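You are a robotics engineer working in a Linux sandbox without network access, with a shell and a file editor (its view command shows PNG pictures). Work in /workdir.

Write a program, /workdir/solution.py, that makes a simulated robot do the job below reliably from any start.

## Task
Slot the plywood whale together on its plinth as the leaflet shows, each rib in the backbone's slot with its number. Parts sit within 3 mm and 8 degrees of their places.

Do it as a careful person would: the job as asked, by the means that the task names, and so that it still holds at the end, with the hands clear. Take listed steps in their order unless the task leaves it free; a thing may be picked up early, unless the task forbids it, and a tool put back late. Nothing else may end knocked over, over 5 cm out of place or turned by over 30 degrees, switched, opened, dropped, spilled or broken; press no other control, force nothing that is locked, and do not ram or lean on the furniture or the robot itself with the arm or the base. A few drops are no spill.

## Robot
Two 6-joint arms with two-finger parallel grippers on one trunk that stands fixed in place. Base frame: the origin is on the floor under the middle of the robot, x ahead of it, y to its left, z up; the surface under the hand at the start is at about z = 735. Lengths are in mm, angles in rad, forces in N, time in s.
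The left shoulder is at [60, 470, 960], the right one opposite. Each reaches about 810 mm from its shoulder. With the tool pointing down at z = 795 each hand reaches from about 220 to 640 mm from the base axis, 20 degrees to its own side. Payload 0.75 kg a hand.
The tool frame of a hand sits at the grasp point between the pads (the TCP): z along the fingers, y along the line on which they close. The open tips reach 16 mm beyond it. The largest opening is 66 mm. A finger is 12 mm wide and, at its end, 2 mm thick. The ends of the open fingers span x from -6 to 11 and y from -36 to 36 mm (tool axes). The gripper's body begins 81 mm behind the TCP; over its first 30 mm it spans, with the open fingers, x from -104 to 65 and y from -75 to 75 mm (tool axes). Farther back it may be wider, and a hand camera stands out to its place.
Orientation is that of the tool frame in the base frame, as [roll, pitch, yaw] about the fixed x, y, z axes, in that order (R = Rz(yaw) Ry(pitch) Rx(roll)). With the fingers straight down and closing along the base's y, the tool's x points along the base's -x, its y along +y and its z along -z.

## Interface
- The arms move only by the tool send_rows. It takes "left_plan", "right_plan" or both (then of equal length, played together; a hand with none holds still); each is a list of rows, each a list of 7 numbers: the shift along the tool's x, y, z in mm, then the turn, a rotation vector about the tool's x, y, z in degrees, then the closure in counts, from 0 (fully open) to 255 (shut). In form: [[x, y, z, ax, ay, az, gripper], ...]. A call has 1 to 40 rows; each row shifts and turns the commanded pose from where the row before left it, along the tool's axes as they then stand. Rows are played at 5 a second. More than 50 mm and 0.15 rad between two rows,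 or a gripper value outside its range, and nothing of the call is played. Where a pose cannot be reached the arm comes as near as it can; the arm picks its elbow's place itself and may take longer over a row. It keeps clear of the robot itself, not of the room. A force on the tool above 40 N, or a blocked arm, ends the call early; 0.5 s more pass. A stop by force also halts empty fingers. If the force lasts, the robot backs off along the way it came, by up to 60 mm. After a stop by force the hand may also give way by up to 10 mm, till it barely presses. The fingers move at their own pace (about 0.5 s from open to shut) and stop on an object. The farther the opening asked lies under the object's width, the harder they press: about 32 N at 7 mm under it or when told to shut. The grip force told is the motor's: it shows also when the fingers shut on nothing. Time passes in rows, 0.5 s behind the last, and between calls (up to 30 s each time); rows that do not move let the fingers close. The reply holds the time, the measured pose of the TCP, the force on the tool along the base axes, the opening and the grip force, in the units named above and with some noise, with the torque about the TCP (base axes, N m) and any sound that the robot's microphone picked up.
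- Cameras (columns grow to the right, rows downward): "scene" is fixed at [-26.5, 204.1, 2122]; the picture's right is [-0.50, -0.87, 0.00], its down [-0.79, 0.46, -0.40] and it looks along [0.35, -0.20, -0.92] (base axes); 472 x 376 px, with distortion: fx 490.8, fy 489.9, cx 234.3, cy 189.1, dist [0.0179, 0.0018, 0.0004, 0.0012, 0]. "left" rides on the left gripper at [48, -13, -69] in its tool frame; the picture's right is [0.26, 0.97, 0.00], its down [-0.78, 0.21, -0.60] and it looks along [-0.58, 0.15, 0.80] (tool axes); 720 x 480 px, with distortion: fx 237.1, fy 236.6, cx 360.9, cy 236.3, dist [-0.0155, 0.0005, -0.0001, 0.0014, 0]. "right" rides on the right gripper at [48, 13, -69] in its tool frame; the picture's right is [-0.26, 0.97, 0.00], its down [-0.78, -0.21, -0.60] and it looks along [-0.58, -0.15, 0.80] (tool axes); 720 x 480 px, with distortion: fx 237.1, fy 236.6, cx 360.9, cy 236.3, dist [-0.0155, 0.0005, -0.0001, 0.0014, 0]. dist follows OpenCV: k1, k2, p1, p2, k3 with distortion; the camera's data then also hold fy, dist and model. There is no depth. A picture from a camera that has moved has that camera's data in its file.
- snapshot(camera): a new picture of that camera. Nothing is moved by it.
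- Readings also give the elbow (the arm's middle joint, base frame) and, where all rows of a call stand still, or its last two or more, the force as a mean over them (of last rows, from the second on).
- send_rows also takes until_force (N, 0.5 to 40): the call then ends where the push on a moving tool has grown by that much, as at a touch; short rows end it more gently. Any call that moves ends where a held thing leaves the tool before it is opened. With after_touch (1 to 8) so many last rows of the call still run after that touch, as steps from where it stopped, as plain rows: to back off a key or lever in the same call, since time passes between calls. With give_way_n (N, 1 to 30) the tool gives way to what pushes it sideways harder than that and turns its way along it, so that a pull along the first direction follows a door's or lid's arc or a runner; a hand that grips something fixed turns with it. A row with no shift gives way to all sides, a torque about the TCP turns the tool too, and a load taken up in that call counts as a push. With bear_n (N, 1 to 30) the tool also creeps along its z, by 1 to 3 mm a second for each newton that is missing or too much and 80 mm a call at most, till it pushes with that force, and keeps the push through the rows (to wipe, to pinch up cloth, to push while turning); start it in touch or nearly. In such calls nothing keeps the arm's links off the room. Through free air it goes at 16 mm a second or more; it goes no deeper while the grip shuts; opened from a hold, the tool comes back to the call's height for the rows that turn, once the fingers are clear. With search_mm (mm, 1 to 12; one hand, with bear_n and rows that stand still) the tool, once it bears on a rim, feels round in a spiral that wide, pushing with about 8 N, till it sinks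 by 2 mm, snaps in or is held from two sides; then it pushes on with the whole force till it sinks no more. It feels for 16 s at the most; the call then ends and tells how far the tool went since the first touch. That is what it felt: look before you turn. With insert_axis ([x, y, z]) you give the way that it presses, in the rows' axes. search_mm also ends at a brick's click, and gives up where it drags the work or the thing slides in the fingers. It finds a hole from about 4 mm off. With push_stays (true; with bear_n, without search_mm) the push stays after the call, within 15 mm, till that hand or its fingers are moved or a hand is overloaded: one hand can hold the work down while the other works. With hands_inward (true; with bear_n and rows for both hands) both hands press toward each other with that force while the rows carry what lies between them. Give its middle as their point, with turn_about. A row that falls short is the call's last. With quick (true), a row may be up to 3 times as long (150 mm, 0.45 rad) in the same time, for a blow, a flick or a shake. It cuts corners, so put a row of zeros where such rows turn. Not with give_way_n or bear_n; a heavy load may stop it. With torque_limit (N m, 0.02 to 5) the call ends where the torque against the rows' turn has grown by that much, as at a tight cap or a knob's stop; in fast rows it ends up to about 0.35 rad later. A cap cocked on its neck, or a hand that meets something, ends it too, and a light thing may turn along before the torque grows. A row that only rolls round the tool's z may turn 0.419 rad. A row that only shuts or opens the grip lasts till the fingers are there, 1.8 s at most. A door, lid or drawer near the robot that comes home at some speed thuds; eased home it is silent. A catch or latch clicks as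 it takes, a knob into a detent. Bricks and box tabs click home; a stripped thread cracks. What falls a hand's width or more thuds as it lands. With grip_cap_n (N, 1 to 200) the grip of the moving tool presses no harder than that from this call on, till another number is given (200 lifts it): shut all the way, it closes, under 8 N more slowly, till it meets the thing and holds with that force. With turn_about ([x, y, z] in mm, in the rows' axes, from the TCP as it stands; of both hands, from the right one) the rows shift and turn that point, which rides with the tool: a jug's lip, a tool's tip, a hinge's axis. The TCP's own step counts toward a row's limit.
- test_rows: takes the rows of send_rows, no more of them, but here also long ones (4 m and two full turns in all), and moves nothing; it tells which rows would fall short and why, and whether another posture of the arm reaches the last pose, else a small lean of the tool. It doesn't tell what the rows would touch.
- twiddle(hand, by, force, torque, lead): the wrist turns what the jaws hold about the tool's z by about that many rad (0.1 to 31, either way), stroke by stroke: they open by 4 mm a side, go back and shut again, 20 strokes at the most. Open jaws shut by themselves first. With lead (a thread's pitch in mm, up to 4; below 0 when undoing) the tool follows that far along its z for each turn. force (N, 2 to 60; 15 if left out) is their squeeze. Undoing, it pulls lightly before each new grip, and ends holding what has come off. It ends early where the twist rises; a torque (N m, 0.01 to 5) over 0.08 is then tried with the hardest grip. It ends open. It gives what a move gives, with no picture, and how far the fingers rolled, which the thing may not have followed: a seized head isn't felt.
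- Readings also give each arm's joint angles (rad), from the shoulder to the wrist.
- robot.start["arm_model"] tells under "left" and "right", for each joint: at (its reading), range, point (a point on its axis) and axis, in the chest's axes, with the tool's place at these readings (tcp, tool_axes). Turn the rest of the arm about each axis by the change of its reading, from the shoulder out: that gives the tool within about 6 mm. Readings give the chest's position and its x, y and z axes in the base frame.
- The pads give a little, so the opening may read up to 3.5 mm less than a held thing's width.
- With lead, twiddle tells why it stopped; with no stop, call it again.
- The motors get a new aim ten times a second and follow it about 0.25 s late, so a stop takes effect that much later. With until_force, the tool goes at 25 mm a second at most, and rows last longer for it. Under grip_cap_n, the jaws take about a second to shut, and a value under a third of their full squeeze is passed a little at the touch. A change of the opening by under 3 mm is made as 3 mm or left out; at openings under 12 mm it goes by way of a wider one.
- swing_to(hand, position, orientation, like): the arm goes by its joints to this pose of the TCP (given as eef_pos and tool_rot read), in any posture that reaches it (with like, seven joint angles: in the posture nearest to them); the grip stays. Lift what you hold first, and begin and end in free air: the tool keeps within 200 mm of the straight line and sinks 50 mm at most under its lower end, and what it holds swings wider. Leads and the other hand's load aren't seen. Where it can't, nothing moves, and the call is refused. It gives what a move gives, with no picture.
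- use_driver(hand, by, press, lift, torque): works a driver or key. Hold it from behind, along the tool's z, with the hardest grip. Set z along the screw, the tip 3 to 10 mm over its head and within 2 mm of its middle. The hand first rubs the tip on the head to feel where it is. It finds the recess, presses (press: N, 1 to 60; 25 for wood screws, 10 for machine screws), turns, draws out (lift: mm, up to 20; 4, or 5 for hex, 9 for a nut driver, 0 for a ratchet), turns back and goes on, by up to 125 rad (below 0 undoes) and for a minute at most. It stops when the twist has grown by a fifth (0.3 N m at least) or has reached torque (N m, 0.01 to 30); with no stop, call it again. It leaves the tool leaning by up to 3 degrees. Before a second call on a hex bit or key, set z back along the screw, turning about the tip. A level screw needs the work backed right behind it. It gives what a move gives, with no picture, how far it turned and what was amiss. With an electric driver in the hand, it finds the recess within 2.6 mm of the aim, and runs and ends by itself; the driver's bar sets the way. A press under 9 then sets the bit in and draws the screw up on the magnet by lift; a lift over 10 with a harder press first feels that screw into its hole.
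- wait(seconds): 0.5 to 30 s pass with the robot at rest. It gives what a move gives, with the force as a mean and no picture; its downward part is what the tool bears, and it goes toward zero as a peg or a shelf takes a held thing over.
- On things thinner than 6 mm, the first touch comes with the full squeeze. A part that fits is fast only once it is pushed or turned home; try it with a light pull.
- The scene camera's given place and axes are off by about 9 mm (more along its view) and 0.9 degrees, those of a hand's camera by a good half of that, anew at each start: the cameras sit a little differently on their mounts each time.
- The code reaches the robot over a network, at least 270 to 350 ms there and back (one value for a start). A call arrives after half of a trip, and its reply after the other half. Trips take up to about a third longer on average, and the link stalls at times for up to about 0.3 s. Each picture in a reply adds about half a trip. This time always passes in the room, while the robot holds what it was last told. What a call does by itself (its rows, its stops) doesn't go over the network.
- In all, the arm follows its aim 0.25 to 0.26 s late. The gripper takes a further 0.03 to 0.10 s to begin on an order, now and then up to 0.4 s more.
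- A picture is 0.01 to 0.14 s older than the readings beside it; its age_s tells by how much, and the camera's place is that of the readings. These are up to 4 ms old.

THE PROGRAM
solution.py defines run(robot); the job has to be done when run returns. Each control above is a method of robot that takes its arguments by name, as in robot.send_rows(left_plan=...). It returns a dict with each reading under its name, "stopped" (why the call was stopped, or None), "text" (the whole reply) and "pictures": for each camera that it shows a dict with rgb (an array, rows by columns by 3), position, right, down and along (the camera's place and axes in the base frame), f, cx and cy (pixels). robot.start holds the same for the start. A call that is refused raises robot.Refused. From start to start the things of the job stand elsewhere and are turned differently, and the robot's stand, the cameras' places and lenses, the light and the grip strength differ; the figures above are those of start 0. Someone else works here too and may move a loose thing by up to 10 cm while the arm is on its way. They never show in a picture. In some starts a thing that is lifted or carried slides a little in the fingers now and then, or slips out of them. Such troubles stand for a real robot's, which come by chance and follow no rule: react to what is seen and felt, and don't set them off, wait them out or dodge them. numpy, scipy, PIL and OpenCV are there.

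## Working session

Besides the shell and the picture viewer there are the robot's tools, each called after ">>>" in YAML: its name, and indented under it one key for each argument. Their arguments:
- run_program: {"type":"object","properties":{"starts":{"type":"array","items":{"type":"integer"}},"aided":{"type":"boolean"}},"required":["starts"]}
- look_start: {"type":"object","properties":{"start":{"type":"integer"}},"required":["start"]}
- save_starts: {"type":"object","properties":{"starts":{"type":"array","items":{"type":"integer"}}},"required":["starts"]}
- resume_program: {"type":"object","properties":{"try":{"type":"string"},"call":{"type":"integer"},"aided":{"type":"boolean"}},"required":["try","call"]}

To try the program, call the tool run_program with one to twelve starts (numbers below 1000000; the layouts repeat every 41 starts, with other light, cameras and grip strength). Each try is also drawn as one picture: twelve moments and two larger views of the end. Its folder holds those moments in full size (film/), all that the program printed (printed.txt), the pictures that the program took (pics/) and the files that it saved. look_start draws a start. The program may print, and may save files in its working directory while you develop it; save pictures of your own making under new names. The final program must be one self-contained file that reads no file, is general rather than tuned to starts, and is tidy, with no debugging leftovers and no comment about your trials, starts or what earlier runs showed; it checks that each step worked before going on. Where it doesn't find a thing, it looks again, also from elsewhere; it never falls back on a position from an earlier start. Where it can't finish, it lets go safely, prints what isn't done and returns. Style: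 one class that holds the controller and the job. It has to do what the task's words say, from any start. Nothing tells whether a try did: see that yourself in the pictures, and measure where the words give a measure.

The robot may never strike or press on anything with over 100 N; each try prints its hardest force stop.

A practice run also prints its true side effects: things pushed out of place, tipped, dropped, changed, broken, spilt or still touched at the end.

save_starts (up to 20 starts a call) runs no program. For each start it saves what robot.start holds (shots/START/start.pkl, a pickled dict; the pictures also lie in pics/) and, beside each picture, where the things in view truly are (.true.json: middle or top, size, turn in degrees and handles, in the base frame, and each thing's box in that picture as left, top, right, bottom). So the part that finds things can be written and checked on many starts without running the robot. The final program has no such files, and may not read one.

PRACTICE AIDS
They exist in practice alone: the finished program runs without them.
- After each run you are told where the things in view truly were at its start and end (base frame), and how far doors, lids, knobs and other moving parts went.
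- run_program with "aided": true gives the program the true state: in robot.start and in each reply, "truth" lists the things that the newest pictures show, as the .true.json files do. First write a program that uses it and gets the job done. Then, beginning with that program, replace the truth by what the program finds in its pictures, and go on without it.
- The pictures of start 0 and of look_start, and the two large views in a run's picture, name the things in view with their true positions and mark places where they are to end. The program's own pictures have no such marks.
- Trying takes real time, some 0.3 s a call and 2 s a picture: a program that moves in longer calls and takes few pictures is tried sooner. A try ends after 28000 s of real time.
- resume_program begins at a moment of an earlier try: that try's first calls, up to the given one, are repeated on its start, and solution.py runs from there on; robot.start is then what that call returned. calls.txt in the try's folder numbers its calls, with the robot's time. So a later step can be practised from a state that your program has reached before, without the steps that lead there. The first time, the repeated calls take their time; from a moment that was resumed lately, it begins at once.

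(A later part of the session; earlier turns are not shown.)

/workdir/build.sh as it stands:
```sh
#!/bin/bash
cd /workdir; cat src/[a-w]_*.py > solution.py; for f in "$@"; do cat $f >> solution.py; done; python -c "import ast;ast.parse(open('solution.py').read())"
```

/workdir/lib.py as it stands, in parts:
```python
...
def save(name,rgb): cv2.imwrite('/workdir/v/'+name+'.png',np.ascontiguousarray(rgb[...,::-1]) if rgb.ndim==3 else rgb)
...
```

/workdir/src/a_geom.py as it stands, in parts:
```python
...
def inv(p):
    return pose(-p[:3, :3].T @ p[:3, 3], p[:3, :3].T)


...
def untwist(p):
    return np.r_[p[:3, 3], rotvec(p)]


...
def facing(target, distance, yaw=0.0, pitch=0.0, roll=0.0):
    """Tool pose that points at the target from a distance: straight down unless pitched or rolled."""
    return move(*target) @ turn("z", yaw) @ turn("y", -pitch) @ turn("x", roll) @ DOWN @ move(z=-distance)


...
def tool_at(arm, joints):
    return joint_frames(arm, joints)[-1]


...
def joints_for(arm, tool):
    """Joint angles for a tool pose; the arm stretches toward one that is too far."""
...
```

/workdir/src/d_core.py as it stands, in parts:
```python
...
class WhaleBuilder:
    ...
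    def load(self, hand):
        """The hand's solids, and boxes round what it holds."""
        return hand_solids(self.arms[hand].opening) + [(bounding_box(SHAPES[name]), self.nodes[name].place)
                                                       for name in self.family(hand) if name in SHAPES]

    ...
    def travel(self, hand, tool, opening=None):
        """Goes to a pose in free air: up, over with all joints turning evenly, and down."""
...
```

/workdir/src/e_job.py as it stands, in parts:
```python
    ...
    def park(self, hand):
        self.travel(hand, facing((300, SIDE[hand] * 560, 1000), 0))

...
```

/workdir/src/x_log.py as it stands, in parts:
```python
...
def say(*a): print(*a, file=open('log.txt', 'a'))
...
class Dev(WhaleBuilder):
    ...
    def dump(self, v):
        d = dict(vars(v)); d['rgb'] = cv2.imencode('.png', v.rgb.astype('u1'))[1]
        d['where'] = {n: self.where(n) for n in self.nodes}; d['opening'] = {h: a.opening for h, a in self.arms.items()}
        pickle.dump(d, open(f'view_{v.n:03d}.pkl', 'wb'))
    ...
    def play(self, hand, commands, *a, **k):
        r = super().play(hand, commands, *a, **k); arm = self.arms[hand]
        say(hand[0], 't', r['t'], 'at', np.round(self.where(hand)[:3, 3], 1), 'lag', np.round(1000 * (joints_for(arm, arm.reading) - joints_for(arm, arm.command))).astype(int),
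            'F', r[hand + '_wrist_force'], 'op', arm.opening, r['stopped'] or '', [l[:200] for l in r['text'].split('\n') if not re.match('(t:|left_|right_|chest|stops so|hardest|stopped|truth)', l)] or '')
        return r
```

View /workdir/v/a.png

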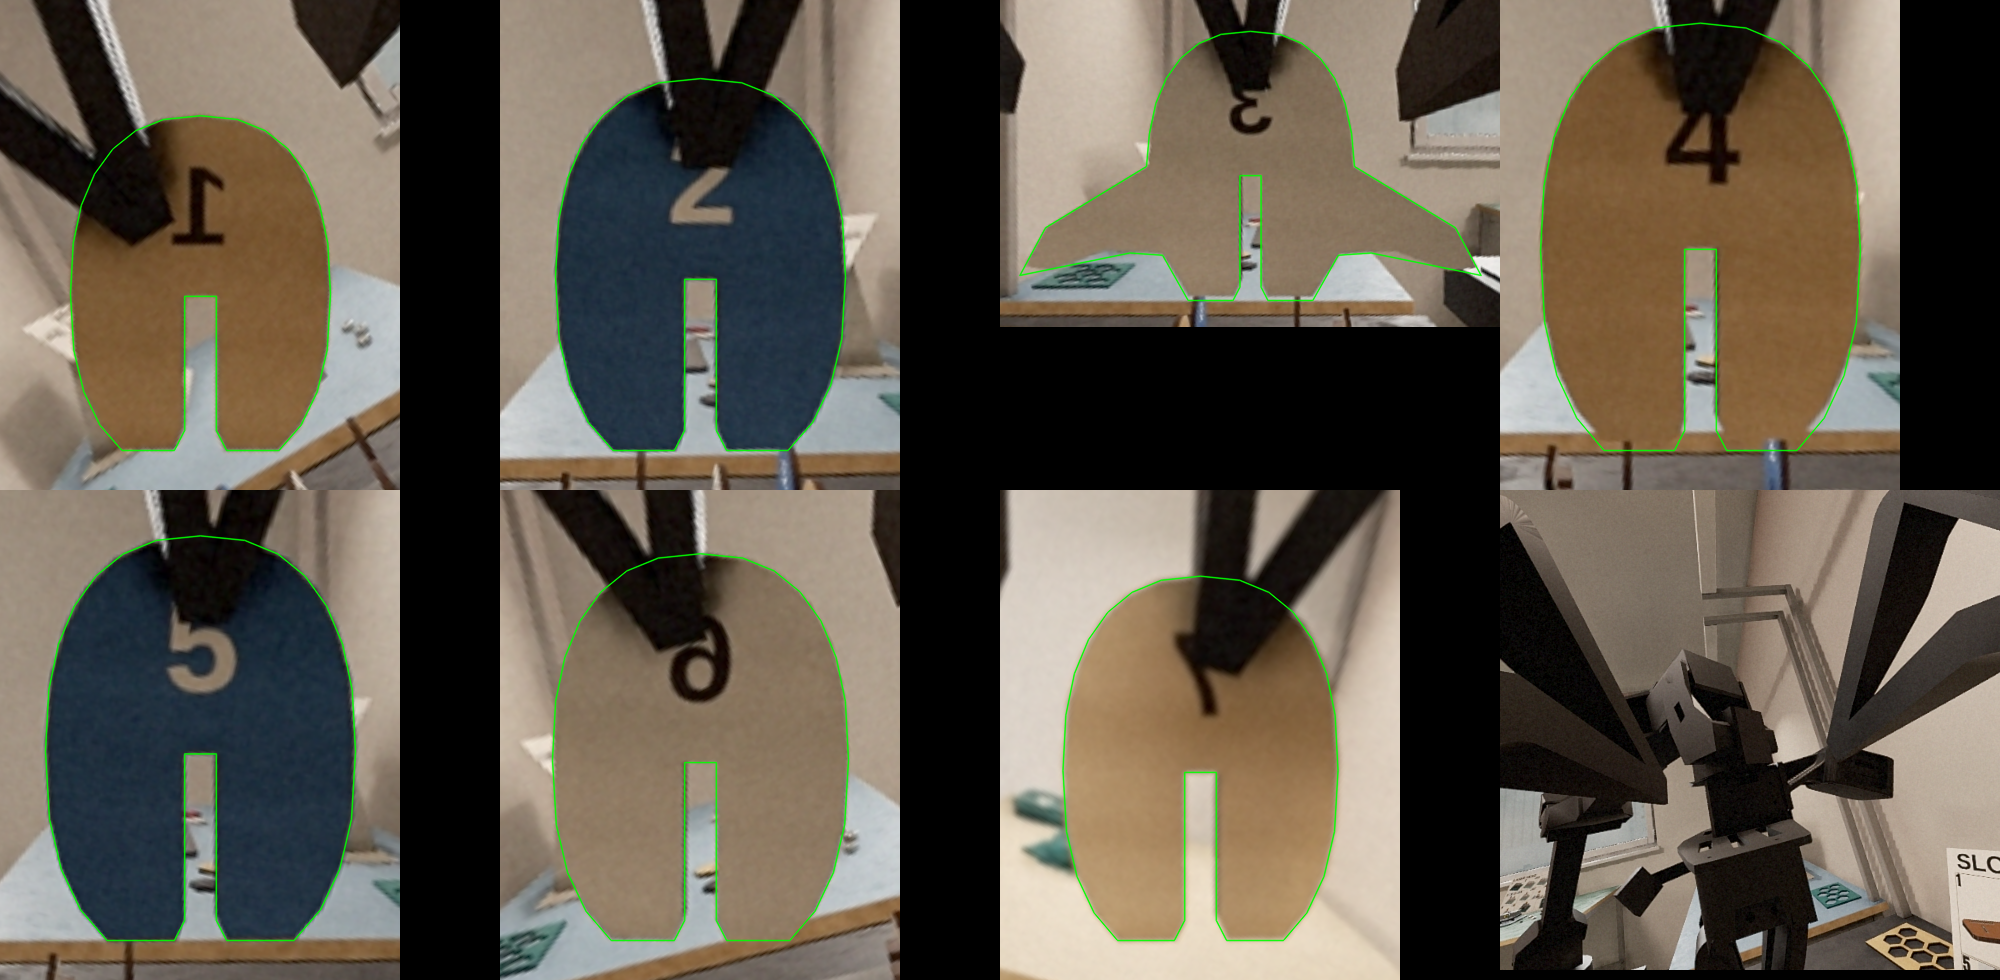

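```bash
cd /workdir && awk '/PLAN fluke/{p=1} p' runs/010_start8/log.txt | cut -c1-420 | awk 'NR<=22 || (NR>=48 && NR<=78)'
```

```text
PLAN fluke right 1.98 ('edge', 0, 0) 0.0
r t 1373.4 at [220.1 -56.2 842.3] lag [  2 -11   1  11   4   2] F [0.2, 1.6, 3.4] op 58.0  ["right joints allow a turn about the tool's z of: [3.491, -2.618]"]
  reg 191 right camera fluke:128/128 moved [ 2.46  4.96 -1.79 -0.   -0.06  0.25]
r t 1375.3 at [219.1 -48.6 834. ] lag [  4 -11   5  15   8  -3] F [-0.9, -2.5, 2.2] op 58.0  ["right joints allow a turn about the tool's z of: [3.491, -2.618]"]
r t 1377.5 at [226.7 -57.7 801. ] lag [  7 -14   4  14  -1  -7] F [1.2, 2.1, 2.8] op 58.0  ["right joints allow a turn about the tool's z of: [0.0, 0.0]"]
  reg 192 right camera fluke:165/166 moved [-0.36  0.11 -0.88 -0.03 -0.15 -0.03]
r t 1379.2 at [227.1 -58.1 801.3] lag [ 23 -31  21  38  12   7] F [0.7, 2.0, 3.7] op 58.0  ["right hand out of reach, approached as far as the arm can: row 1 (row 1: the arm would meet the robot's body; short by 11.0 mm and 0.017 rad)", "right joints allow a turn about the tool's z of: [0.0, 0.0]"]
r t 1380.3 at [227.3 -58.4 799.9] lag [ 16 -70   5  19  41 -10] F [0.9, 1.0, 3.1] op 58.0  ["right hand out of reach, approached as far as the arm can: row 1 (row 1: the arm would meet the robot's body; short by 11.0 mm and 0.017 rad)", "right joints allow a turn about the tool's z of: [0.0, 0.0]"]
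r t 1381.6 at [227.4 -58.5 799.4] lag [  27 -144    6   24   99  -12] F [1.2, 1.2, 2.8] op 57.8  ["right hand out of reach, approached as far as the arm can: row 2 (row 2: the arm would meet the robot's body; short by 4.0 mm and 0.0 rad)", "right joints allow a turn about the tool's z of: [0.0, 0.0]"]
  reg 193 right camera fluke:157/160 moved [ 0.    0.06 -0.1  -0.02  0.01 -0.01]
   take miss [ 5.12 -1.12 32.17] [ 0.6  -0.48 -0.53]
r t 1383.7 at [214.5 -50.9 834.1] lag [  20 -109    8   33  102  -18] F [-0.2, -0.9, -5.8] op 58.0  ["right joints allow a turn about the tool's z of: [3.491, -2.618]"]
r t 1386.0 at [223.8 -58.8 808.1] lag [  21 -145    6   18  108  -14] F [0.7, 2.1, 3.0] op 58.0  ["right joints allow a turn about the tool's z of: [3.491, -2.443]"]
r t 1387.5 at [226.  -59.5 802.9] lag [  31 -227    9   17  177  -16] F [1.3, 3.2, 3.0] op 58.0  ["right hand out of reach, approached as far as the arm can: row 3 (row 3: the arm would meet the robot's body; short by 3.0 mm and 0.0 rad)", "right joints allow a turn about the tool's z of: [0.0, 0.0]"]
  reg 194 right camera fluke:129/134 moved [-0.11 -0.01 -0.15  0.01 -0.    0.01]
   take miss [ 3.78 -2.3  35.71] [ 0.53 -0.1  -0.72]
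r t 1389.8 at [218.2 -49.8 830.9] lag [  23 -174  -14   29  190  -28] F [-0.6, -1.2, -6.0] op 58.0  ["right joints allow a turn about the tool's z of: [3.491, -2.443]"]
r t 1391.8 at [223.7 -57.  809.5] lag [  23 -218   -1   20  180  -14] F [0.7, 1.1, 3.2] op 58.0  ["right joints allow a turn about the tool's z of: [3.491, -2.443]"]
r t 1393.5 at [226.  -59.2 803.4] lag [  33 -299   -4   20  258  -15] F [-0.2, -1.7, 3.3] op 57.8  ["right hand out of reach, approached as far as the arm can: row 3 (row 3: the arm would meet the robot's body; short by 3.0 mm and 0.0 rad)", "right joints allow a turn about the tool's z of: [0.0, 0.0]"]
  reg 195 right camera fluke:144/144 moved [-0.05  0.04 -0.13  0.01  0.   -0.01]
   take miss [ 3.78 -1.97 36.24] [ 0.23 -0.11 -0.55]
r t 1395.9 at [224.6 -59.4 802.5] lag [  29 -299    1   22  252  -16] F [0.2, -0.8, 2.5] op 0.0  ["right joints allow a turn about the tool's z of: [3.491, -2.443]"]
   hover miss [-0.14 -0.04 -1.42 -0.06 -0.13 -0.21]
r t 1448.0 at [ 394.8 -167.9  918.4] lag [  20 -190 -161  -18  317   12] F [2.0, 2.7, 2.7] op 0.0  ["right joints allow a turn about the tool's z of: [2.443, -3.491]"]
   down 9 [ 1.08 -8.39  2.03  0.31 -0.2   0.08]
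r t 1449.8 at [ 393.1 -169.6  913.1] lag [  21 -195 -153  -18  318   12] F [3.1, 3.5, 1.5] op 0.0  ["right joints allow a turn about the tool's z of: [2.443, -3.491]"]
   down 4.0 [ 3.13 -3.18  3.63  0.42 -0.12 -0.15]
r t 1451.7 at [ 392.2 -170.3  907.4] lag [  21 -204 -146  -20  314   13] F [3.3, 2.3, 2.8] op 0.0  ["right joints allow a turn about the tool's z of: [2.443, -3.491]"]
   down -4 [ 3.94  2.61  3.98  0.17 -0.16  0.06]
  reg 204 right camera plinth:76/77 backbone:234/258 rib 7:2/18 blue wave:21/26 name plate:8/9 teal wave:56/63 hind leg:73/97 fluke:0/88 moved [-0.19  0.12  0.22 -0.02  0.06 -0.07]
   seated [ 3.91  2.54  4.01  0.24 -0.23  0.  ]
r t 1453.8 at [ 388.1 -173.9  907.1] lag [  23 -177 -157  -15  321    6] F [7.7, 7.0, -0.6] op 0.0  ["right joints allow a turn about the tool's z of: [2.443, -3.491]"]
r t 1455.9 at [ 388.2 -174.1  907.2] lag [  22 -178 -156  -12  320    2] F [-0.1, -0.6, -1.0] op 12.0  ["right joints allow a turn about the tool's z of: [2.443, -3.491]"]
r t 1458.2 at [ 391.5 -170.2  933.7] lag [  25 -147 -187  -12  329    1] F [-0.5, 0.1, -4.6] op 12.0  ["right joints allow a turn about the tool's z of: [2.443, -3.491]"]
r t 1459.7 at [ 400.3 -162.   979.3] lag [  23 -111 -244  -10  341   -1] F [-2.4, -2.8, -3.9] op 40.1  ["right joints allow a turn about the tool's z of: [2.443, -3.491]"]
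  reg 205 right camera plinth:104/104 backbone:151/179 fluke:0/95 rib 6:8/22 rib 3:12/15 rib 5:4/5 rib 7:20/56 blue wave:18/21 name plate:6/10 teal wave:44/50 hind leg:59/79 moved [ 0.43  0.15 -0.75  0.02 -0.12  0.01]
   placed [ 0.05 -0.02 -0.31  0.01  0.21 -0.  ]
r t 1465.6 at [ 304.3 -563.8 1109.7] lag [  45   12 -378  -50  377    8] F [5.3, -2.4, 2.7] op 40.1  ["right joints allow a turn about the tool's z of: [3.491, -2.618]"]
PLAN spout left 0.8 ('face', (0, 38.52), 0, 180) 180.0
l t 1472.8 at [323.6 481.4 878.7] lag [  2 -24  -5 -13  18   8] F [0.0, -0.2, 3.4] op 27.9  ["left joints allow a turn about the tool's z of: [4.538, -1.396]"]
  reg 206 left camera left rack:435/477 spout:41/48 moved [-0.33  0.99  0.85  0.14  0.07 -0.13]
l t 1474.8 at [327.6 484.3 864.7] lag [  8 -23  -4 -16  19  13] F [1.6, -0.5, 2.8] op 27.9  ["left joints allow a turn about the tool's z of: [4.538, -1.396]"]
l t 1476.8 at [323.5 480.5 837.4] lag [  5 -21  -7 -26  21  29] F [1.6, 1.0, 3.6] op 27.9  ["left joints allow a turn about the tool's z of: [4.538, -1.396]"]
  reg 207 left camera left rack:438/499 spout:65/73 moved [-0.11 -0.09 -0.09 -0.08 -0.05 -0.02]
l t 1478.7 at [322.1 484.5 826.2] lag [  8 -22   2 -13  14  16] F [-2.4, -0.4, 3.4] op 27.9  ["left joints allow a turn about the tool's z of: [4.538, -1.396]"]
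l t 1480.8 at [324.1 480.1 809.9] lag [  4 -23  -7 -23  18  30] F [1.8, 0.1, 4.0] op 27.9  ["left joints allow a turn about the tool's z of: [4.538, -1.396]"]
l t 1482.7 at [323.1 479.8 801.6] lag [  3 -25  -5 -20  19  19] F [1.5, 0.7, 2.2] op 27.9  ["left joints allow a turn about the tool's z of: [4.538, -1.396]"]
  reg 208 left camera left rack:355/414 spout:104/118 moved [ 0.13 -0.14 -0.27 -0.   -0.01 -0.07]
   take miss [-0.33 -0.39  0.55] [-0.04  0.01 -0.43]
l t 1485.0 at [322.7 479.8 801.7] lag [  3 -25  -4 -20  17  20] F [0.9, 0.7, 2.6] op 4.9  ["left joints allow a turn about the tool's z of: [4.538, -1.396]"]
l t 1487.3 at [319.2 481.  816.9] lag [  4  -2   4 -15  13  16] F [-0.1, -0.6, -5.9] op 4.9  ["left joints allow a turn about the tool's z of: [4.538, -1.396]"]
   lift miss [-3.68  1.18 -5.35] [0.03 1.2  0.13]
l t 1488.8 at [322.1 480.6 865.5] lag [  9   3   2 -19   6  22] F [1.2, 0.6, -5.3] op 4.9  ["left joints allow a turn about the tool's z of: [4.538, -1.396]"]
```

```bash
cd /workdir && sed -i -E 's/\["(left|right) joints allow[^]]*\]"\]//' runs/010_start8/log.txt; awk '/PLAN name plate/{p=1} /PLAN blue/{p=0} p' runs/010_start8/log.txt | cut -c1-210
```

```text
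PLAN name plate right 4.21 ('face', (0, 20), 0, 180) 0.0
r t 103.4 at [ 286.7 -330.7  847.5] lag [  7 -10 -13   4  11   0] F [0.4, 0.1, 3.3] op 27.9  
  reg 15 right camera right rack:114/115 name plate:64/103 teal wave:51/54 rib 10:82/91 rib 12:25/25 rib 11:59/67 rib 9:49/51 rib 7:7/19 rib 8:46/48 hind leg:9/14 moved [ 8.45 -0.35  2.53  0.81  0.31 -0.13]
r t 105.5 at [ 293.  -333.1  826.8] lag [ -2  -8 -20   7  14  -4] F [0.6, 1.3, 3.5] op 27.9  
r t 107.7 at [ 291.6 -335.7  806.5] lag [  8 -10 -11   1   1   1] F [1.8, 0.4, 3.8] op 27.9  
  reg 16 right camera right rack:88/94 name plate:74/100 teal wave:74/90 rib 10:79/107 rib 12:8/10 rib 11:12/13 rib 9:21/22 rib 7:1/6 rib 8:26/28 hind leg:3/7 moved [-0.15  0.19 -0.26 -0.06  0.07  0.05]
r t 109.8 at [ 289.4 -340.6  799. ] lag [  2 -11 -11   6   6  -3] F [0.2, 1.0, 3.4] op 27.9  
r t 111.8 at [ 284.  -336.9  779.6] lag [  2  -8 -10  14   2 -14] F [2.1, 1.0, 3.5] op 27.9  
r t 113.6 at [ 282.7 -336.7  771.7] lag [ -2  -8  -8  13   6 -11] F [0.5, 0.8, 2.9] op 27.9  
  reg 17 right camera right rack:70/85 name plate:117/130 teal wave:66/91 rib 10:3/28 rib 9:1/1 rib 8:1/2 moved [ 0.3  -0.34 -0.19 -0.02 -0.05  0.01]
   take miss [-1.84  0.51 -0.27] [-0.08  0.16  0.35]
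r t 115.5 at [ 282.  -342.6  791. ] lag [  0  10   9   2 -11   3] F [-0.2, 1.0, -5.1] op 27.9  
r t 117.6 at [ 282.8 -339.1  779. ] lag [ 6 -6 -6 12  3 -8] F [-1.0, -0.9, 3.0] op 27.9  
r t 119.3 at [ 282.7 -338.1  771.5] lag [ 9 -5 -4  3  9  3] F [-1.6, -2.0, 3.3] op 27.9  
  reg 18 right camera right rack:68/82 name plate:113/120 teal wave:83/108 rib 10:3/29 rib 8:1/2 moved [-0.1   0.16  0.11 -0.   -0.01  0.05]
   take miss [-2.25 -1.14 -0.74] [-0.    0.54 -0.08]
r t 121.5 at [ 290.9 -338.9  799.9] lag [ 1 12  5  1 -5  1] F [-0.8, -0.1, -6.0] op 27.9  
r t 123.6 at [ 286.5 -334.7  781.6] lag [  1 -10  -9  15   1 -16] F [1.9, 0.4, 3.3] op 27.9  
r t 125.5 at [ 284.  -336.1  772.9] lag [ -2 -12 -10  11   5  -4] F [2.0, 1.3, 3.0] op 27.9  
  reg 19 right camera right rack:70/82 name plate:119/127 teal wave:64/87 rib 10:4/30 rib 9:4/7 rib 8:1/2 moved [-0.16  0.    0.11  0.03 -0.    0.02]
   take miss [-0.75  0.74  0.67] [0.05 0.12 0.72]
r t 127.8 at [ 283.7 -336.6  772.5] lag [  0 -11  -9   9   6  -6] F [1.0, 1.2, 4.3] op 5.1  
r t 130.5 at [ 284.2 -337.4  793.8] lag [ 1 10  3  7  2 -8] F [-1.6, -1.5, -6.2] op 4.9  
   lift miss [ 0.45 -0.76  0.82] [-0.25  0.03 -0.2 ]
r t 132.0 at [ 286.2 -335.4  843.7] lag [-2 15 -5  6 -1 -7] F [0.7, -0.3, -5.5] op 4.9  
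  reg 20 right camera right rack:153/166 teal wave:59/62 rib 10:74/87 rib 12:23/23 rib 11:58/66 rib 9:49/49 rib 7:11/19 rib 8:52/56 hind leg:5/8 name plate:85/86 moved [ 0.2  -0.33 -0.22 -0.04  0.03 -0.13]
   in hand [ 0.61 -0.01  0.25  0.26  0.18  0.27]
r t 138.9 at [ 402.8  -71.2 1010. ] lag [  1  12 -22  12  15   7] F [-9.5, -10.6, -6.1] op 4.9  
l t 144.9 at [ 398.5   11.9 1011.4] lag [ -3   3  13 -22  -3   3] F [-6.2, 6.0, 1.4] op 65.9  
TROUBLE the left hand finds no free way
l t 151.4 at [ 302.2  559.9 1000.1] lag [ 3  2 -2  1 -7  0] F [6.1, 1.3, 0.8] op 65.9  
r t 156.9 at [341.1 -45.2 842. ] lag [ 5 -4 -6 14  6 -5] F [1.2, 1.6, 2.2] op 4.9  
  reg 22 right camera plinth:275/275 name plate:74/96 moved [-0.85  0.28 -0.07  0.04  0.01  0.3 ]
r t 158.8 at [340.8 -41.  832.4] lag [ 7 -2 -4  8  6  3] F [1.1, 1.7, 2.1] op 4.9  
r t 160.9 at [334.3 -45.6 799.9] lag [-2 -9  1 20 -2 -7] F [1.3, 2.1, 2.9] op 4.9  
  reg 23 right camera plinth:201/201 name plate:54/84 moved [ 0.2  -0.12 -0.12  0.1  -0.07 -0.01]
r t 162.8 at [332.3 -42.6 801.7] lag [ 2 10  8 10 -3 -3] F [-2.8, -5.6, -1.7] op 4.9  
r t 164.9 at [337.3 -43.8 789.5] lag [ 1 -3 -5 16  3 -1] F [-2.4, -2.0, 2.4] op 4.9  
  reg 24 right camera plinth:222/222 name plate:41/93 moved [-0.   -0.17 -0.02  0.11 -0.05  0.04]
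   hover miss [ 0.56  0.78 -1.32 -0.46 -0.07 -0.01]
r t 167.1 at [331.9 -39.9 802. ] lag [ 6 28  8 13 -5 -2] F [1.0, 2.3, -4.5] op 4.9  
r t 169.2 at [334.8 -43.4 791.5] lag [-1 -4 -6 14  9 -5] F [-0.8, 0.3, 2.3] op 4.9  
  reg 25 right camera plinth:189/189 name plate:50/96 moved [ 0.01  0.   -0.23 -0.01 -0.01  0.01]
   hover miss [-0.04 -1.9   0.92 -0.29 -0.16 -0.19]
r t 171.3 at [330.9 -37.  812.9] lag [ 5 27  2 16  6 -3] F [0.0, -0.6, -5.4] op 4.9  
r t 173.4 at [335.8 -42.3 790.9] lag [-1 -5 -4  8  5  0] F [-0.1, 1.1, 3.3] op 4.9  
  reg 26 right camera plinth:213/213 name plate:48/87 moved [ 0.16  0.04 -0.19  0.01  0.01 -0.05]
   hover miss [-1.48 -0.67  0.25 -0.11  0.34  0.18]
r t 175.5 at [332.6 -37.3 809.5] lag [ 8 31  0 15  5  0] F [0.8, -0.2, -4.7] op 4.9  
r t 177.6 at [339.8 -45.1 790.2] lag [ 7 -2 -7  6  5  7] F [1.4, 2.4, 2.4] op 4.9  
  reg 27 right camera plinth:220/220 name plate:43/94 moved [-0.12  0.29  0.05  0.09  0.    0.03]
   hover miss [ 1.95  2.86 -0.56 -0.2   0.05 -0.13]
r t 179.9 at [329.8 -37.9 810.9] lag [ 8 26 10 14  0  4] F [-0.4, -0.5, -4.3] op 4.9  
r t 182.0 at [335.3 -44.3 790.6] lag [ 4 -5 -1 13  3  1] F [-1.4, -1.1, 2.9] op 4.9  
  reg 28 right camera plinth:183/183 name plate:44/69 moved [-0.04 -0.08 -0.01  0.03  0.01 -0.01]
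   hover miss [ 0.99 -1.08 -0.08  0.19 -0.31  0.07]
r t 184.4 at [336.  -43.8 782.4] lag [ 2 -7  4 16 -1 -1] F [-2.7, -3.1, 3.2] op 4.9  
   down 9.0 [ 0.28 -0.44  8.68  0.15 -0.02  0.05]
r t 186.1 at [336.  -43.3 777.6] lag [ 1 -5  0 17  3 -3] F [-2.5, -4.3, 3.2] op 4.9  
   down 4.0 [-0.18 -0.45  3.88  0.15 -0.12  0.06]
r t 188.0 at [336.8 -42.9 776.3] lag [  2 -18   0  16  12  -1] F [-2.0, -5.0, 14.5] op 4.9  
   down -4 [-0.66  0.4   2.57  0.25  0.11  0.07]
  reg 29 right camera plinth:207/207 name plate:40/69 moved [ 0.04 -0.06 -0.27  0.01  0.    0.02]
   seated [-0.62  0.4   2.92  0.18 -0.09 -0.01]
r t 189.9 at [336.6 -42.8 776.9] lag [ 5 10  5 13  2  0] F [-3.1, -6.5, -0.4] op 4.9  
r t 192.5 at [336.8 -43.1 776.9] lag [ 5 10  5 17  2 -2] F [1.3, 0.1, -0.2] op 16.9  
r t 195.0 at [336.6 -41.5 800.9] lag [ 6 31  4 15  2 -2] F [-0.5, 0.5, -4.2] op 16.9  
r t 196.5 at [335.3 -41.  846.3] lag [ 4 27 10 13 -4  0] F [0.6, 0.3, -4.7] op 40.1  
  reg 30 right camera plinth:362/362 name plate:40/76 moved [-0.12 -0.44 -0.16 -0.12 -0.07  0.  ]
   placed [-0.27  0.09  0.01 -0.86 -0.2  -0.03]
r t 202.6 at [ 304.7 -561.7  997.9] lag [  7  18  -9 -10 -10  15] F [6.5, -2.5, 0.2] op 40.1  
PLAN teal wave right 2.74 ('face', (0, 22), 0, 180) 180.0
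r t 208.6 at [ 341.8 -332.7  847.2] lag [ 3 -9 -2 -5 -7  2] F [0.9, -0.4, 3.2] op 27.9  
  reg 31 right camera right rack:212/243 teal wave:39/73 rib 10:85/85 rib 12:1/1 rib 11:66/71 rib 9:33/33 rib 7:48/66 rib 8:44/47 hind leg:48/54 moved [-1.74 -0.33  0.22 -0.18  0.27 -0.22]
r t 210.6 at [ 349.9 -330.9  836.7] lag [ 5 -9 -1 -3  1 11] F [-0.3, -0.1, 3.0] op 27.9  
r t 212.7 at [ 341.3 -331.   805.7] lag [ 4 -8 -5  2 -2  5] F [-0.3, -1.4, 1.9] op 27.9  
  reg 32 right camera right rack:206/221 teal wave:44/91 rib 10:136/138 rib 11:59/72 rib 9:12/15 rib 7:3/20 rib 8:26/28 hind leg:12/17 moved [ 0.26 -0.19  0.13 -0.04 -0.11  0.05]
r t 214.6 at [ 344.3 -336.2  801.3] lag [ 2 -8  0 -1 -1  7] F [-1.9, -1.0, 2.8] op 27.9  
r t 216.7 at [ 340.9 -332.8  782.6] lag [  5  -6 -12   2   2   1] F [1.4, 0.3, 3.6] op 27.9  
r t 218.6 at [ 338.6 -333.6  773.9] lag [  4  -6 -11   4   1  -1] F [1.5, 0.6, 3.6] op 27.9  
  reg 33 right camera right rack:162/179 teal wave:83/115 rib 10:83/123 rib 11:15/15 rib 8:1/4 hind leg:2/8 moved [-0.1   0.2   0.02 -0.04 -0.05  0.05]
   take miss [-0.38 -0.18 -0.17] [-0.    0.01 -0.05]
r t 220.9 at [ 337.7 -334.2  773.2] lag [ 4 -6 -9  3 -1  3] F [-1.8, -0.9, 4.4] op 5.3  
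r t 223.2 at [ 335.9 -336.   787.4] lag [ 4 13 -1  3 -3  4] F [1.9, 1.6, -5.6] op 5.3  
   lift miss [-1.93 -1.9  -6.26] [-0.54  0.83 -0.07]
r t 224.7 at [ 333.6 -338.   836.5] lag [ 6  6 11  2 -5  9] F [0.5, -0.9, -5.7] op 5.3  
  reg 34 right camera right rack:191/229 rib 10:102/103 rib 12:9/10 rib 11:69/74 rib 9:27/27 rib 7:18/47 rib 8:44/48 hind leg:24/28 teal wave:86/105 moved [ 0.51 -2.18 -0.24 -0.01  0.05  0.04]
   in hand [-0.47  0.01 -1.11 -0.61 -0.48  0.06]
r t 235.9 at [438.2 -62.3 844.9] lag [  3 -11   1   9   1   7] F [2.0, 2.2, 2.7] op 5.3  
  reg 35 right camera plinth:136/136 name plate:50/78 teal wave:45/104 moved [-2.71 -0.3   1.67 -0.17  0.11 -0.06]
r t 237.8 at [435.9 -60.3 822.2] lag [  6 -11   7   2  -5   9] F [2.6, 2.2, 2.8] op 5.3  
r t 239.9 at [431.7 -61.2 798.9] lag [-1 -2 -3  7  4  2] F [-2.2, -2.7, 2.2] op 5.3  
  reg 36 right camera plinth:153/155 name plate:63/104 teal wave:53/104 moved [ 0.09  0.11 -0.66 -0.19 -0.1   0.01]
r t 241.7 at [434.8 -57.9 805.9] lag [4 2 0 7 0 0] F [-9.7, -9.3, 0.8] op 5.3  
r t 243.8 at [439.2 -59.2 794.7] lag [  1  -2 -12  10   5   4] F [1.7, 0.7, 3.1] op 5.3  
  reg 37 right camera plinth:94/95 name plate:53/85 teal wave:39/105 moved [-0.27  0.04 -0.2  -0.07 -0.01 -0.03]
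   hover miss [ 0.26 -3.27  3.06 -0.49 -0.15  0.1 ]
r t 245.6 at [440.  -66.2 798.5] lag [ 1 28 -5  4  6  8] F [0.4, 1.4, -4.2] op 5.3  
r t 247.7 at [438.4 -62.3 790.7] lag [ 7 -4 -4 10 -3  1] F [3.6, 2.4, 2.4] op 5.3  
  reg 38 right camera plinth:97/97 name plate:50/82 teal wave:39/103 moved [ 0.01  0.04 -0.17 -0.    0.01 -0.02]
   hover miss [-2.49 -1.94 -0.97 -0.08 -0.09 -0.49]
r t 249.8 at [440.8 -65.2 807.8] lag [-2 26 13  2 -6  5] F [2.2, 2.5, -5.1] op 5.3  
r t 251.9 at [434.2 -60.4 790.1] lag [ 5 -2 -3  9  2 -1] F [-1.2, -1.6, 2.4] op 5.3  
  reg 39 right camera plinth:127/152 name plate:53/83 teal wave:47/104 moved [ 0.18 -0.29  0.02 -0.14  0.    0.04]
   hover miss [-0.49  2.26 -1.73  0.31  0.33 -0.03]
r t 254.1 at [445.  -65.  811.1] lag [ 0 30  6  1 -3  3] F [-0.7, -0.8, -4.3] op 5.3  
r t 256.2 at [437.  -59.5 792. ] lag [  4   3 -12  14   9  -2] F [-1.8, -3.0, 2.2] op 5.3  
  reg 40 right camera plinth:118/128 name plate:54/85 teal wave:59/91 moved [-0.11  0.16 -0.17 -0.05  0.01 -0.04]
   hover miss [ 0.1  -0.46  0.35 -0.09  0.26  0.17]
r t 258.6 at [436.2 -58.1 786.9] lag [  2  -1 -14  12  11  -2] F [2.3, 0.7, 4.2] op 5.3  
   down 9.0 [ 1.95  0.08 12.04 -0.11 -0.27  0.04]
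r t 260.4 at [436.5 -59.9 780.1] lag [ 5 -3 -5 12  4  1] F [0.4, 0.3, 2.8] op 5.3  
   down 4.0 [ 0.1  -0.07  5.24 -0.11 -0.22  0.07]
r t 262.3 at [436.8 -59.9 776.7] lag [  5 -13  -2  11   7   2] F [-0.7, -0.5, 7.1] op 5.3  
   down -4 [ 0.19 -0.4   1.85 -0.21 -0.4   0.09]
  reg 41 right camera plinth:111/122 name plate:38/59 teal wave:39/58 moved [ 0.52 -0.07  0.16 -0.04  0.01 -0.03]
   seated [ 0.63 -0.49  1.66 -0.24 -0.04  0.03]
r t 264.2 at [436.6 -59.8 776.5] lag [ 2 11  8  6 -9  2] F [10.9, 9.9, -0.7] op 5.3  
r t 266.3 at [436.6 -59.8 776.6] lag [ 2 11  8  6 -9  2] F [-0.5, -0.6, 1.4] op 17.3  
r t 268.8 at [437.2 -59.6 801.1] lag [ 0 35 -3  2  4  4] F [0.7, 1.1, -4.8] op 17.3  
r t 270.3 at [437.7 -60.3 844.9] lag [  0  31  11   5 -11   2] F [0.4, -0.1, -5.6] op 40.3  
  reg 42 right camera plinth:135/138 name plate:47/77 teal wave:59/87 moved [-0.57  0.12 -0.36  0.09  0.14 -0.02]
   placed [ 0.09  0.07  0.01 -0.38 -0.04  0.07]
r t 278.7 at [ 305.5 -559.7  995.8] lag [  0  24  -8 -12 -10   4] F [6.8, -2.0, 2.0] op 40.3  
```

```bash
cd /workdir && python - <<'E'
import re
s=open('src/x_log.py').read()
s=s.replace("'(t:|left_|right_|chest|","'(t:|left_|right_|left joints allow|right joints allow|chest|")
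open('src/x_log.py','w').write(s)
E
cat > ex_c.py <<'E'

def run(robot):
    b = Dev(robot); hand='right'; arm=b.arms[hand]
    b.park('left')
    R=[]
    def rows_to(goals):
        rows=[]; last=arm.command
        for g in goals:
            st=untwist(inv(last)@g); rows.append([*st[:3].tolist(),*np.degrees(st[3:]).tolist(),0]); last=g
        return rows
    b.park('right')
    # body limits
    for x,y,z,yaw,pitch in ((225,-60,770,90,0),(225,-60,770,-90,0),(225,-60,770,0,0),(700,-60,770,0,0),(400,-60,770,0,0)):
        r=robot.test_rows(right_plan=rows_to([facing((x,y,z+80),0,yaw,pitch),facing((x,y,z),0,yaw,pitch)])); say(x,y,z,yaw,pitch,{k:v for k,v in r.items() if k!='pictures'})
    for T in (facing((400,-30,900),0,0),facing((420,-380,900),0,90)):
        b.travel(hand,T); q0=joints_for(arm,T)
        for d in [*range(0,30,2),*range(30,-30,-2),*range(-30,31,2)]:
            b.play(hand,[tool_at(arm,q0+d/1000)],still=1); R.append(('step',d,joints_for(arm,arm.reading)-q0,joints_for(arm,arm.command)-q0))
        for n in (3,6,12,24):
            for rep in range(4):
                for sg in (1,-1):
                    a=(25,35,30,20)[rep]
                    b.play(hand,[tool_at(arm,q0+sg*a/1000)],still=1)
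                    b.play(hand,[tool_at(arm,q0+sg*a/1000*s) for s in np.linspace(1,0,n+1)[1:]],still=1); R.append((n,sg,joints_for(arm,arm.reading)-q0,0))
    pickle.dump(R,open('R.pkl','wb'))
E
./build.sh src/x_log.py ex_c.py
```

```text
(no output)
```

>>> run_program:
  starts: [8,3]

```text
start 8: the program ran to its end; ended at 529 s after 289 calls; force stops 0; side effects: none; picture: runs/011_start8/film.png
truly, at the start (base frame, mm): slotted plinth middle [378.0, 19.0, 745.0], turned -84.0 degrees; plywood leg middle [543.0, 434.0, 782.0], turned -89.0 degrees; plywood leg middle [553.0, -313.0, 782.0], turned -84.0 degrees; blue wave middle [273.0, 429.0, 757.0], turned -89.0 degrees; teal wave middle [338.0, -335.0, 757.0], turned -84.0 degrees; black name plate middle [284.0, -340.0, 756.0], turned -84.0 degrees; beige rib middle [328.0, 384.0, 772.0], turned -89.0 degrees; blue rib middle [382.0, 385.0, 776.0], turned -89.0 degrees; white flipper rib middle [435.0, 432.0, 779.0], turned -89.0 degrees; beige rib middle [490.0, 387.0, 780.0], turned -89.0 degrees; blue rib middle [488.0, 479.0, 779.0], turned -89.0 degrees; white rib middle [380.0, 477.0, 778.0], turned -89.0 degrees; beige rib middle [504.0, -364.0, 775.0], turned -84.0 degrees; blue rib middle [494.0, -273.0, 772.0], turned -84.0 degrees; white rib middle [440.0, -278.0, 769.0], turned -84.0 degrees; beige rib middle [396.0, -375.0, 766.0], turned -84.0 degrees
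truly, at the end (base frame, mm): slotted plinth middle [378.0, 19.0, 745.0], turned -84.0 degrees; plywood leg middle [543.0, 434.0, 782.0], turned -89.0 degrees; plywood leg middle [553.0, -313.0, 782.0], turned -84.0 degrees; blue wave middle [273.0, 429.0, 757.0], turned -89.0 degrees; teal wave middle [338.0, -335.0, 757.0], turned -84.0 degrees; black name plate middle [284.0, -340.0, 756.0], turned -84.0 degrees; beige rib middle [328.0, 384.0, 772.0], turned -89.0 degrees; blue rib middle [382.0, 385.0, 776.0], turned -89.0 degrees; white flipper rib middle [435.0, 432.0, 779.0], turned -89.0 degrees; beige rib middle [490.0, 387.0, 780.0], turned -89.0 degrees; blue rib middle [488.0, 479.0, 779.0], turned -89.0 degrees; white rib middle [380.0, 477.0, 778.0], turned -89.0 degrees; beige rib middle [504.0, -364.0, 775.0], turned -84.0 degrees; blue rib middle [494.0, -273.0, 772.0], turned -84.0 degrees; white rib middle [440.0, -278.0, 769.0], turned -84.0 degrees; beige rib middle [396.0, -375.0, 766.0], turned -84.0 degrees

start 3: the program ran to its end; ended at 506 s after 289 calls; force stops 0; side effects: none; picture: runs/011_start3/film.png
truly, at the start (base frame, mm): slotted plinth middle [485.0, -2.0, 745.0], turned -99.0 degrees; plywood leg middle [662.0, 321.0, 782.0], turned -90.0 degrees; plywood leg middle [697.0, -462.0, 782.0], turned -117.0 degrees; blue wave middle [392.0, 319.0, 757.0], turned -90.0 degrees; teal wave middle [505.0, -364.0, 757.0], turned -117.0 degrees; black name plate middle [457.0, -339.0, 756.0], turned -117.0 degrees; beige rib middle [447.0, 274.0, 772.0], turned -90.0 degrees; blue rib middle [501.0, 274.0, 776.0], turned -90.0 degrees; white flipper rib middle [554.0, 321.0, 779.0], turned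 -90.0 degrees; beige rib middle [609.0, 275.0, 780.0], turned -90.0 degrees; blue rib middle [608.0, 367.0, 779.0], turned -90.0 degrees; white rib middle [500.0, 366.0, 778.0], turned -90.0 degrees; beige rib middle [628.0, -479.0, 775.0], turned -117.0 degrees; blue rib middle [670.0, -397.0, 772.0], turned -117.0 degrees; white rib middle [622.0, -372.0, 769.0], turned -117.0 degrees; beige rib middle [532.0, -429.0, 766.0], turned -117.0 degrees
truly, at the end (base frame, mm): slotted plinth middle [485.0, -2.0, 745.0], turned -99.0 degrees; plywood leg middle [662.0, 321.0, 782.0], turned -90.0 degrees; plywood leg middle [697.0, -462.0, 782.0], turned -117.0 degrees; blue wave middle [392.0, 319.0, 757.0], turned -90.0 degrees; teal wave middle [505.0, -364.0, 757.0], turned -117.0 degrees; black name plate middle [457.0, -339.0, 756.0], turned -117.0 degrees; beige rib middle [447.0, 274.0, 772.0], turned -90.0 degrees; blue rib middle [501.0, 274.0, 776.0], turned -90.0 degrees; white flipper rib middle [554.0, 321.0, 779.0], turned -90.0 degrees; beige rib middle [609.0, 275.0, 780.0], turned -90.0 degrees; blue rib middle [608.0, 367.0, 779.0], turned -90.0 degrees; white rib middle [500.0, 366.0, 778.0], turned -90.0 degrees; beige rib middle [628.0, -479.0, 775.0], turned -117.0 degrees; blue rib middle [670.0, -397.0, 772.0], turned -117.0 degrees; white rib middle [622.0, -372.0, 769.0], turned -117.0 degrees; beige rib middle [532.0, -429.0, 766.0], turned -117.0 degrees
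```

```bash
cd /workdir && sed -n 3,7p runs/011_start8/log.txt | cut -c1-900; cat > t.py <<'E'
from dev import *
im=np.full((4*300,6*300,3),255,np.uint8)
for r,run in enumerate(('011_start8','011_start3')):
    R=pickle.load(open(f'runs/{run}/R.pkl','rb')); n=len(R)//2
    for k,part in enumerate((R[:n],R[n:])):
        S=[x for x in part if x[0]=='step']; c=np.array([x[3] for x in S])*1000; q=np.array([x[2] for x in S])*1000
        for j in range(6):
            o=np.array([j*300+150,(2*r+k)*300+150]); cv2.line(im,tuple(o+(-120,120)),tuple(o+(120,-120)),(200,200,200))
            P=(np.c_[c[:,j],-q[:,j]]*3+o).astype(np.int32); cv2.polylines(im,[P],False,(0,0,0),1)
            for p in P: cv2.circle(im,tuple(p),2,(255,0,0),-1)
        for nn in (3,6,12,24):
            for sg in (1,-1):
                a=np.array([x[2] for x in part if x[0]==nn and x[1]==sg])*1000; print(run,k,nn,sg,a.mean(0).round(1),a.std(0).round(1))
save('a',im)
E
python t.py
```

```text
225 -60 770 90 0 {'stopped': None, 'text': "right hand would fall short: row 2 (row 2: the arm would meet the robot's body; short by 37.0 mm and 0.0 rad; no clear posture reaches the last pose from here; it does with the tool turned by [-0.192, 0.192, 0.0] rad about the base axes)", 'right hand would fall short': "row 2 (row 2: the arm would meet the robot's body; short by 37.0 mm and 0.0 rad; no clear posture reaches the last pose from here; it does with the tool turned by [-0.192, 0.192, 0.0] rad about the base axes)"}
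225 -60 770 -90 0 {'stopped': None, 'text': "right hand would fall short: row 2 (row 2: the arm would meet the robot's body; short by 37.0 mm and 0.0 rad; no clear posture reaches the last pose from here; it does with the tool turned by [0.0, 0.262, 0.0] rad about the base axes)", 'right hand would fall short': "row 2 (row 2: the arm would meet the robot's body; short by 37.0 mm and 0.0 rad; no clear posture reaches the last pose from here; it does with the tool turned by [0.0, 0.262, 0.0] rad about the base axes)"}
225 -60 770 0 0 {'stopped': None, 'text': 'every row is in reach', 'every row is in reach': ''}
700 -60 770 0 0 {'stopped': None, 'text': 'right hand would fall short: row 1, 2 (row 1: the arm is stretched; short by 188.0 mm and 0.0 rad; no clear posture reaches the last pose from here)', 'right hand would fall short': 'row 1, 2 (row 1: the arm is stretched; short by 188.0 mm and 0.0 rad; no clear posture reaches the last pose from here)'}
400 -60 770 0 0 {'stopped': None, 'text': 'every row is in reach', 'every row is in reach': ''}
011_start8 0 3 1 [ 1.2 26.6  1.5 10.4  6.1 -0.6] [2.8 7.9 6.9 3.1 1.7 1.3]
011_start8 0 3 -1 [-1.5  1.1  1.2  6.2 -7.4 -0.7] [2.2 5.2 8.3 2.6 5.7 2.3]
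011_start8 0 6 1 [  3.   30.5 -11.3  10.   13.8   0.6] [0.9 6.5 4.4 2.3 3.3 2.4]
011_start8 0 6 -1 [-2.6  5.2 -7.2  6.9  2.3 -2.7] [1.6 5.9 6.  1.6 2.6 2.4]
011_start8 0 12 1 [ 1.8 28.5 -5.5 13.   7.3 -1.4] [0.7 5.4 6.5 0.8 2.8 1.4]
011_start8 0 12 -1 [ -2.2   7.4 -10.9   6.5   2.    0.8] [0.8 4.4 4.1 1.  2.5 0.8]
011_start8 0 24 1 [  0.5  24.3 -10.9  11.8   8.8  -5.3] [1.6 4.1 7.5 1.  6.3 3.2]
011_start8 0 24 -1 [-3.8  5.  -9.1  6.1  5.1 -4.3] [2.6 7.1 4.2 1.4 5.4 2.2]
011_start8 1 3 1 [ 1.1 12.2  8.3 -1.4 -0.6 -3. ] [1.8 2.4 4.3 1.1 1.9 2.7]
011_start8 1 3 -1 [-3.4 -7.7 -8.5 -6.3 -3.6 -5.2] [1.8 1.3 4.1 1.8 3.8 2.8]
011_start8 1 6 1 [ 2.1 11.1  8.2 -1.5  4.4 -1.7] [1.  1.4 1.8 1.8 3.1 0.9]
011_start8 1 6 -1 [-4.8 -9.7 -7.2 -4.8 -3.9 -5.8] [1.9 2.1 1.9 2.2 2.8 2.7]
011_start8 1 12 1 [ 3.4 11.6  1.6 -3.   6.6  1.2] [0.9 1.  3.3 1.2 2.8 2.2]
011_start8 1 12 -1 [-3.8 -9.  -7.6 -3.6 -2.4 -5.4] [1.3 2.5 2.1 2.3 1.1 2.7]
011_start8 1 24 1 [-0.2 14.  -0.9 -1.4  6.  -4. ] [1.4 3.4 2.3 2.4 3.  2.8]
011_start8 1 24 -1 [-6.4 -6.4 -9.5 -3.7  0.2 -5.4] [1.8 1.9 1.  2.3 2.8 1.7]
011_start3 0 3 1 [ 0.9 32.8 30.5 18.  -7.1 -0.2] [1.8 6.1 6.8 1.6 4.4 2.8]
011_start3 0 3 -1 [ -1.3  12.8  24.9  11.7 -15.7  -1.4] [1.  6.8 9.4 0.9 3.3 0.3]
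011_start3 0 6 1 [ 1.8 32.9 18.9 18.5 -0.8  0.4] [2.2 6.9 6.2 1.8 3.4 3.2]
011_start3 0 6 -1 [ -2.6  14.6  17.9  13.4 -12.   -2.2] [1.3 4.3 4.7 2.3 4.7 2.8]
011_start3 0 12 1 [  1.8  31.5  23.6  19.7 -10.7  -0.3] [1.7 3.7 6.3 1.6 6.3 0.5]
011_start3 0 12 -1 [ -2.9  10.6  22.6  15.1 -12.4  -1.5] [1.6 3.3 3.8 3.  3.5 0.8]
011_start3 0 24 1 [-1.2 32.3 16.3 19.5 -2.3 -6.6] [1.1 4.5 5.6 1.3 5.9 3.2]
011_start3 0 24 -1 [-3.5  9.  19.6 12.9 -6.9 -4.5] [0.9 2.7 5.8 1.2 2.6 2.3]
011_start3 1 3 1 [  1.6  20.8  10.1  19.3   1.4 -12.1] [2.4 3.9 3.1 0.5 2.8 2.9]
011_start3 1 3 -1 [ -4.6   1.3  -1.6  15.7  -3.4 -17.9] [1.4 2.3 4.3 1.2 4.6 1.4]
011_start3 1 6 1 [  0.3  20.3  12.9  20.7   1.1 -15.2] [1.7 2.4 2.6 2.5 1.9 2.3]
011_start3 1 6 -1 [ -3.2  -2.1   4.5  16.7  -6.7 -18.1] [2.3 1.8 2.7 2.7 1.5 3.8]
011_start3 1 12 1 [  0.5  22.    6.3  21.1   4.7 -13.3] [2.  2.4 3.9 3.3 3.9 2. ]
011_start3 1 12 -1 [ -4.4   0.3  -2.6  18.6   0.2 -19.2] [1.6 1.4 2.2 1.1 2.1 2.8]
011_start3 1 24 1 [ -1.7  27.1   0.4  23.1   5.5 -16.5] [1.4 2.6 1.  2.5 2.2 1. ]
011_start3 1 24 -1 [ -5.9   6.   -6.2  19.1   0.7 -16.8] [2.1 2.7 0.9 2.  0.5 2.2]
```

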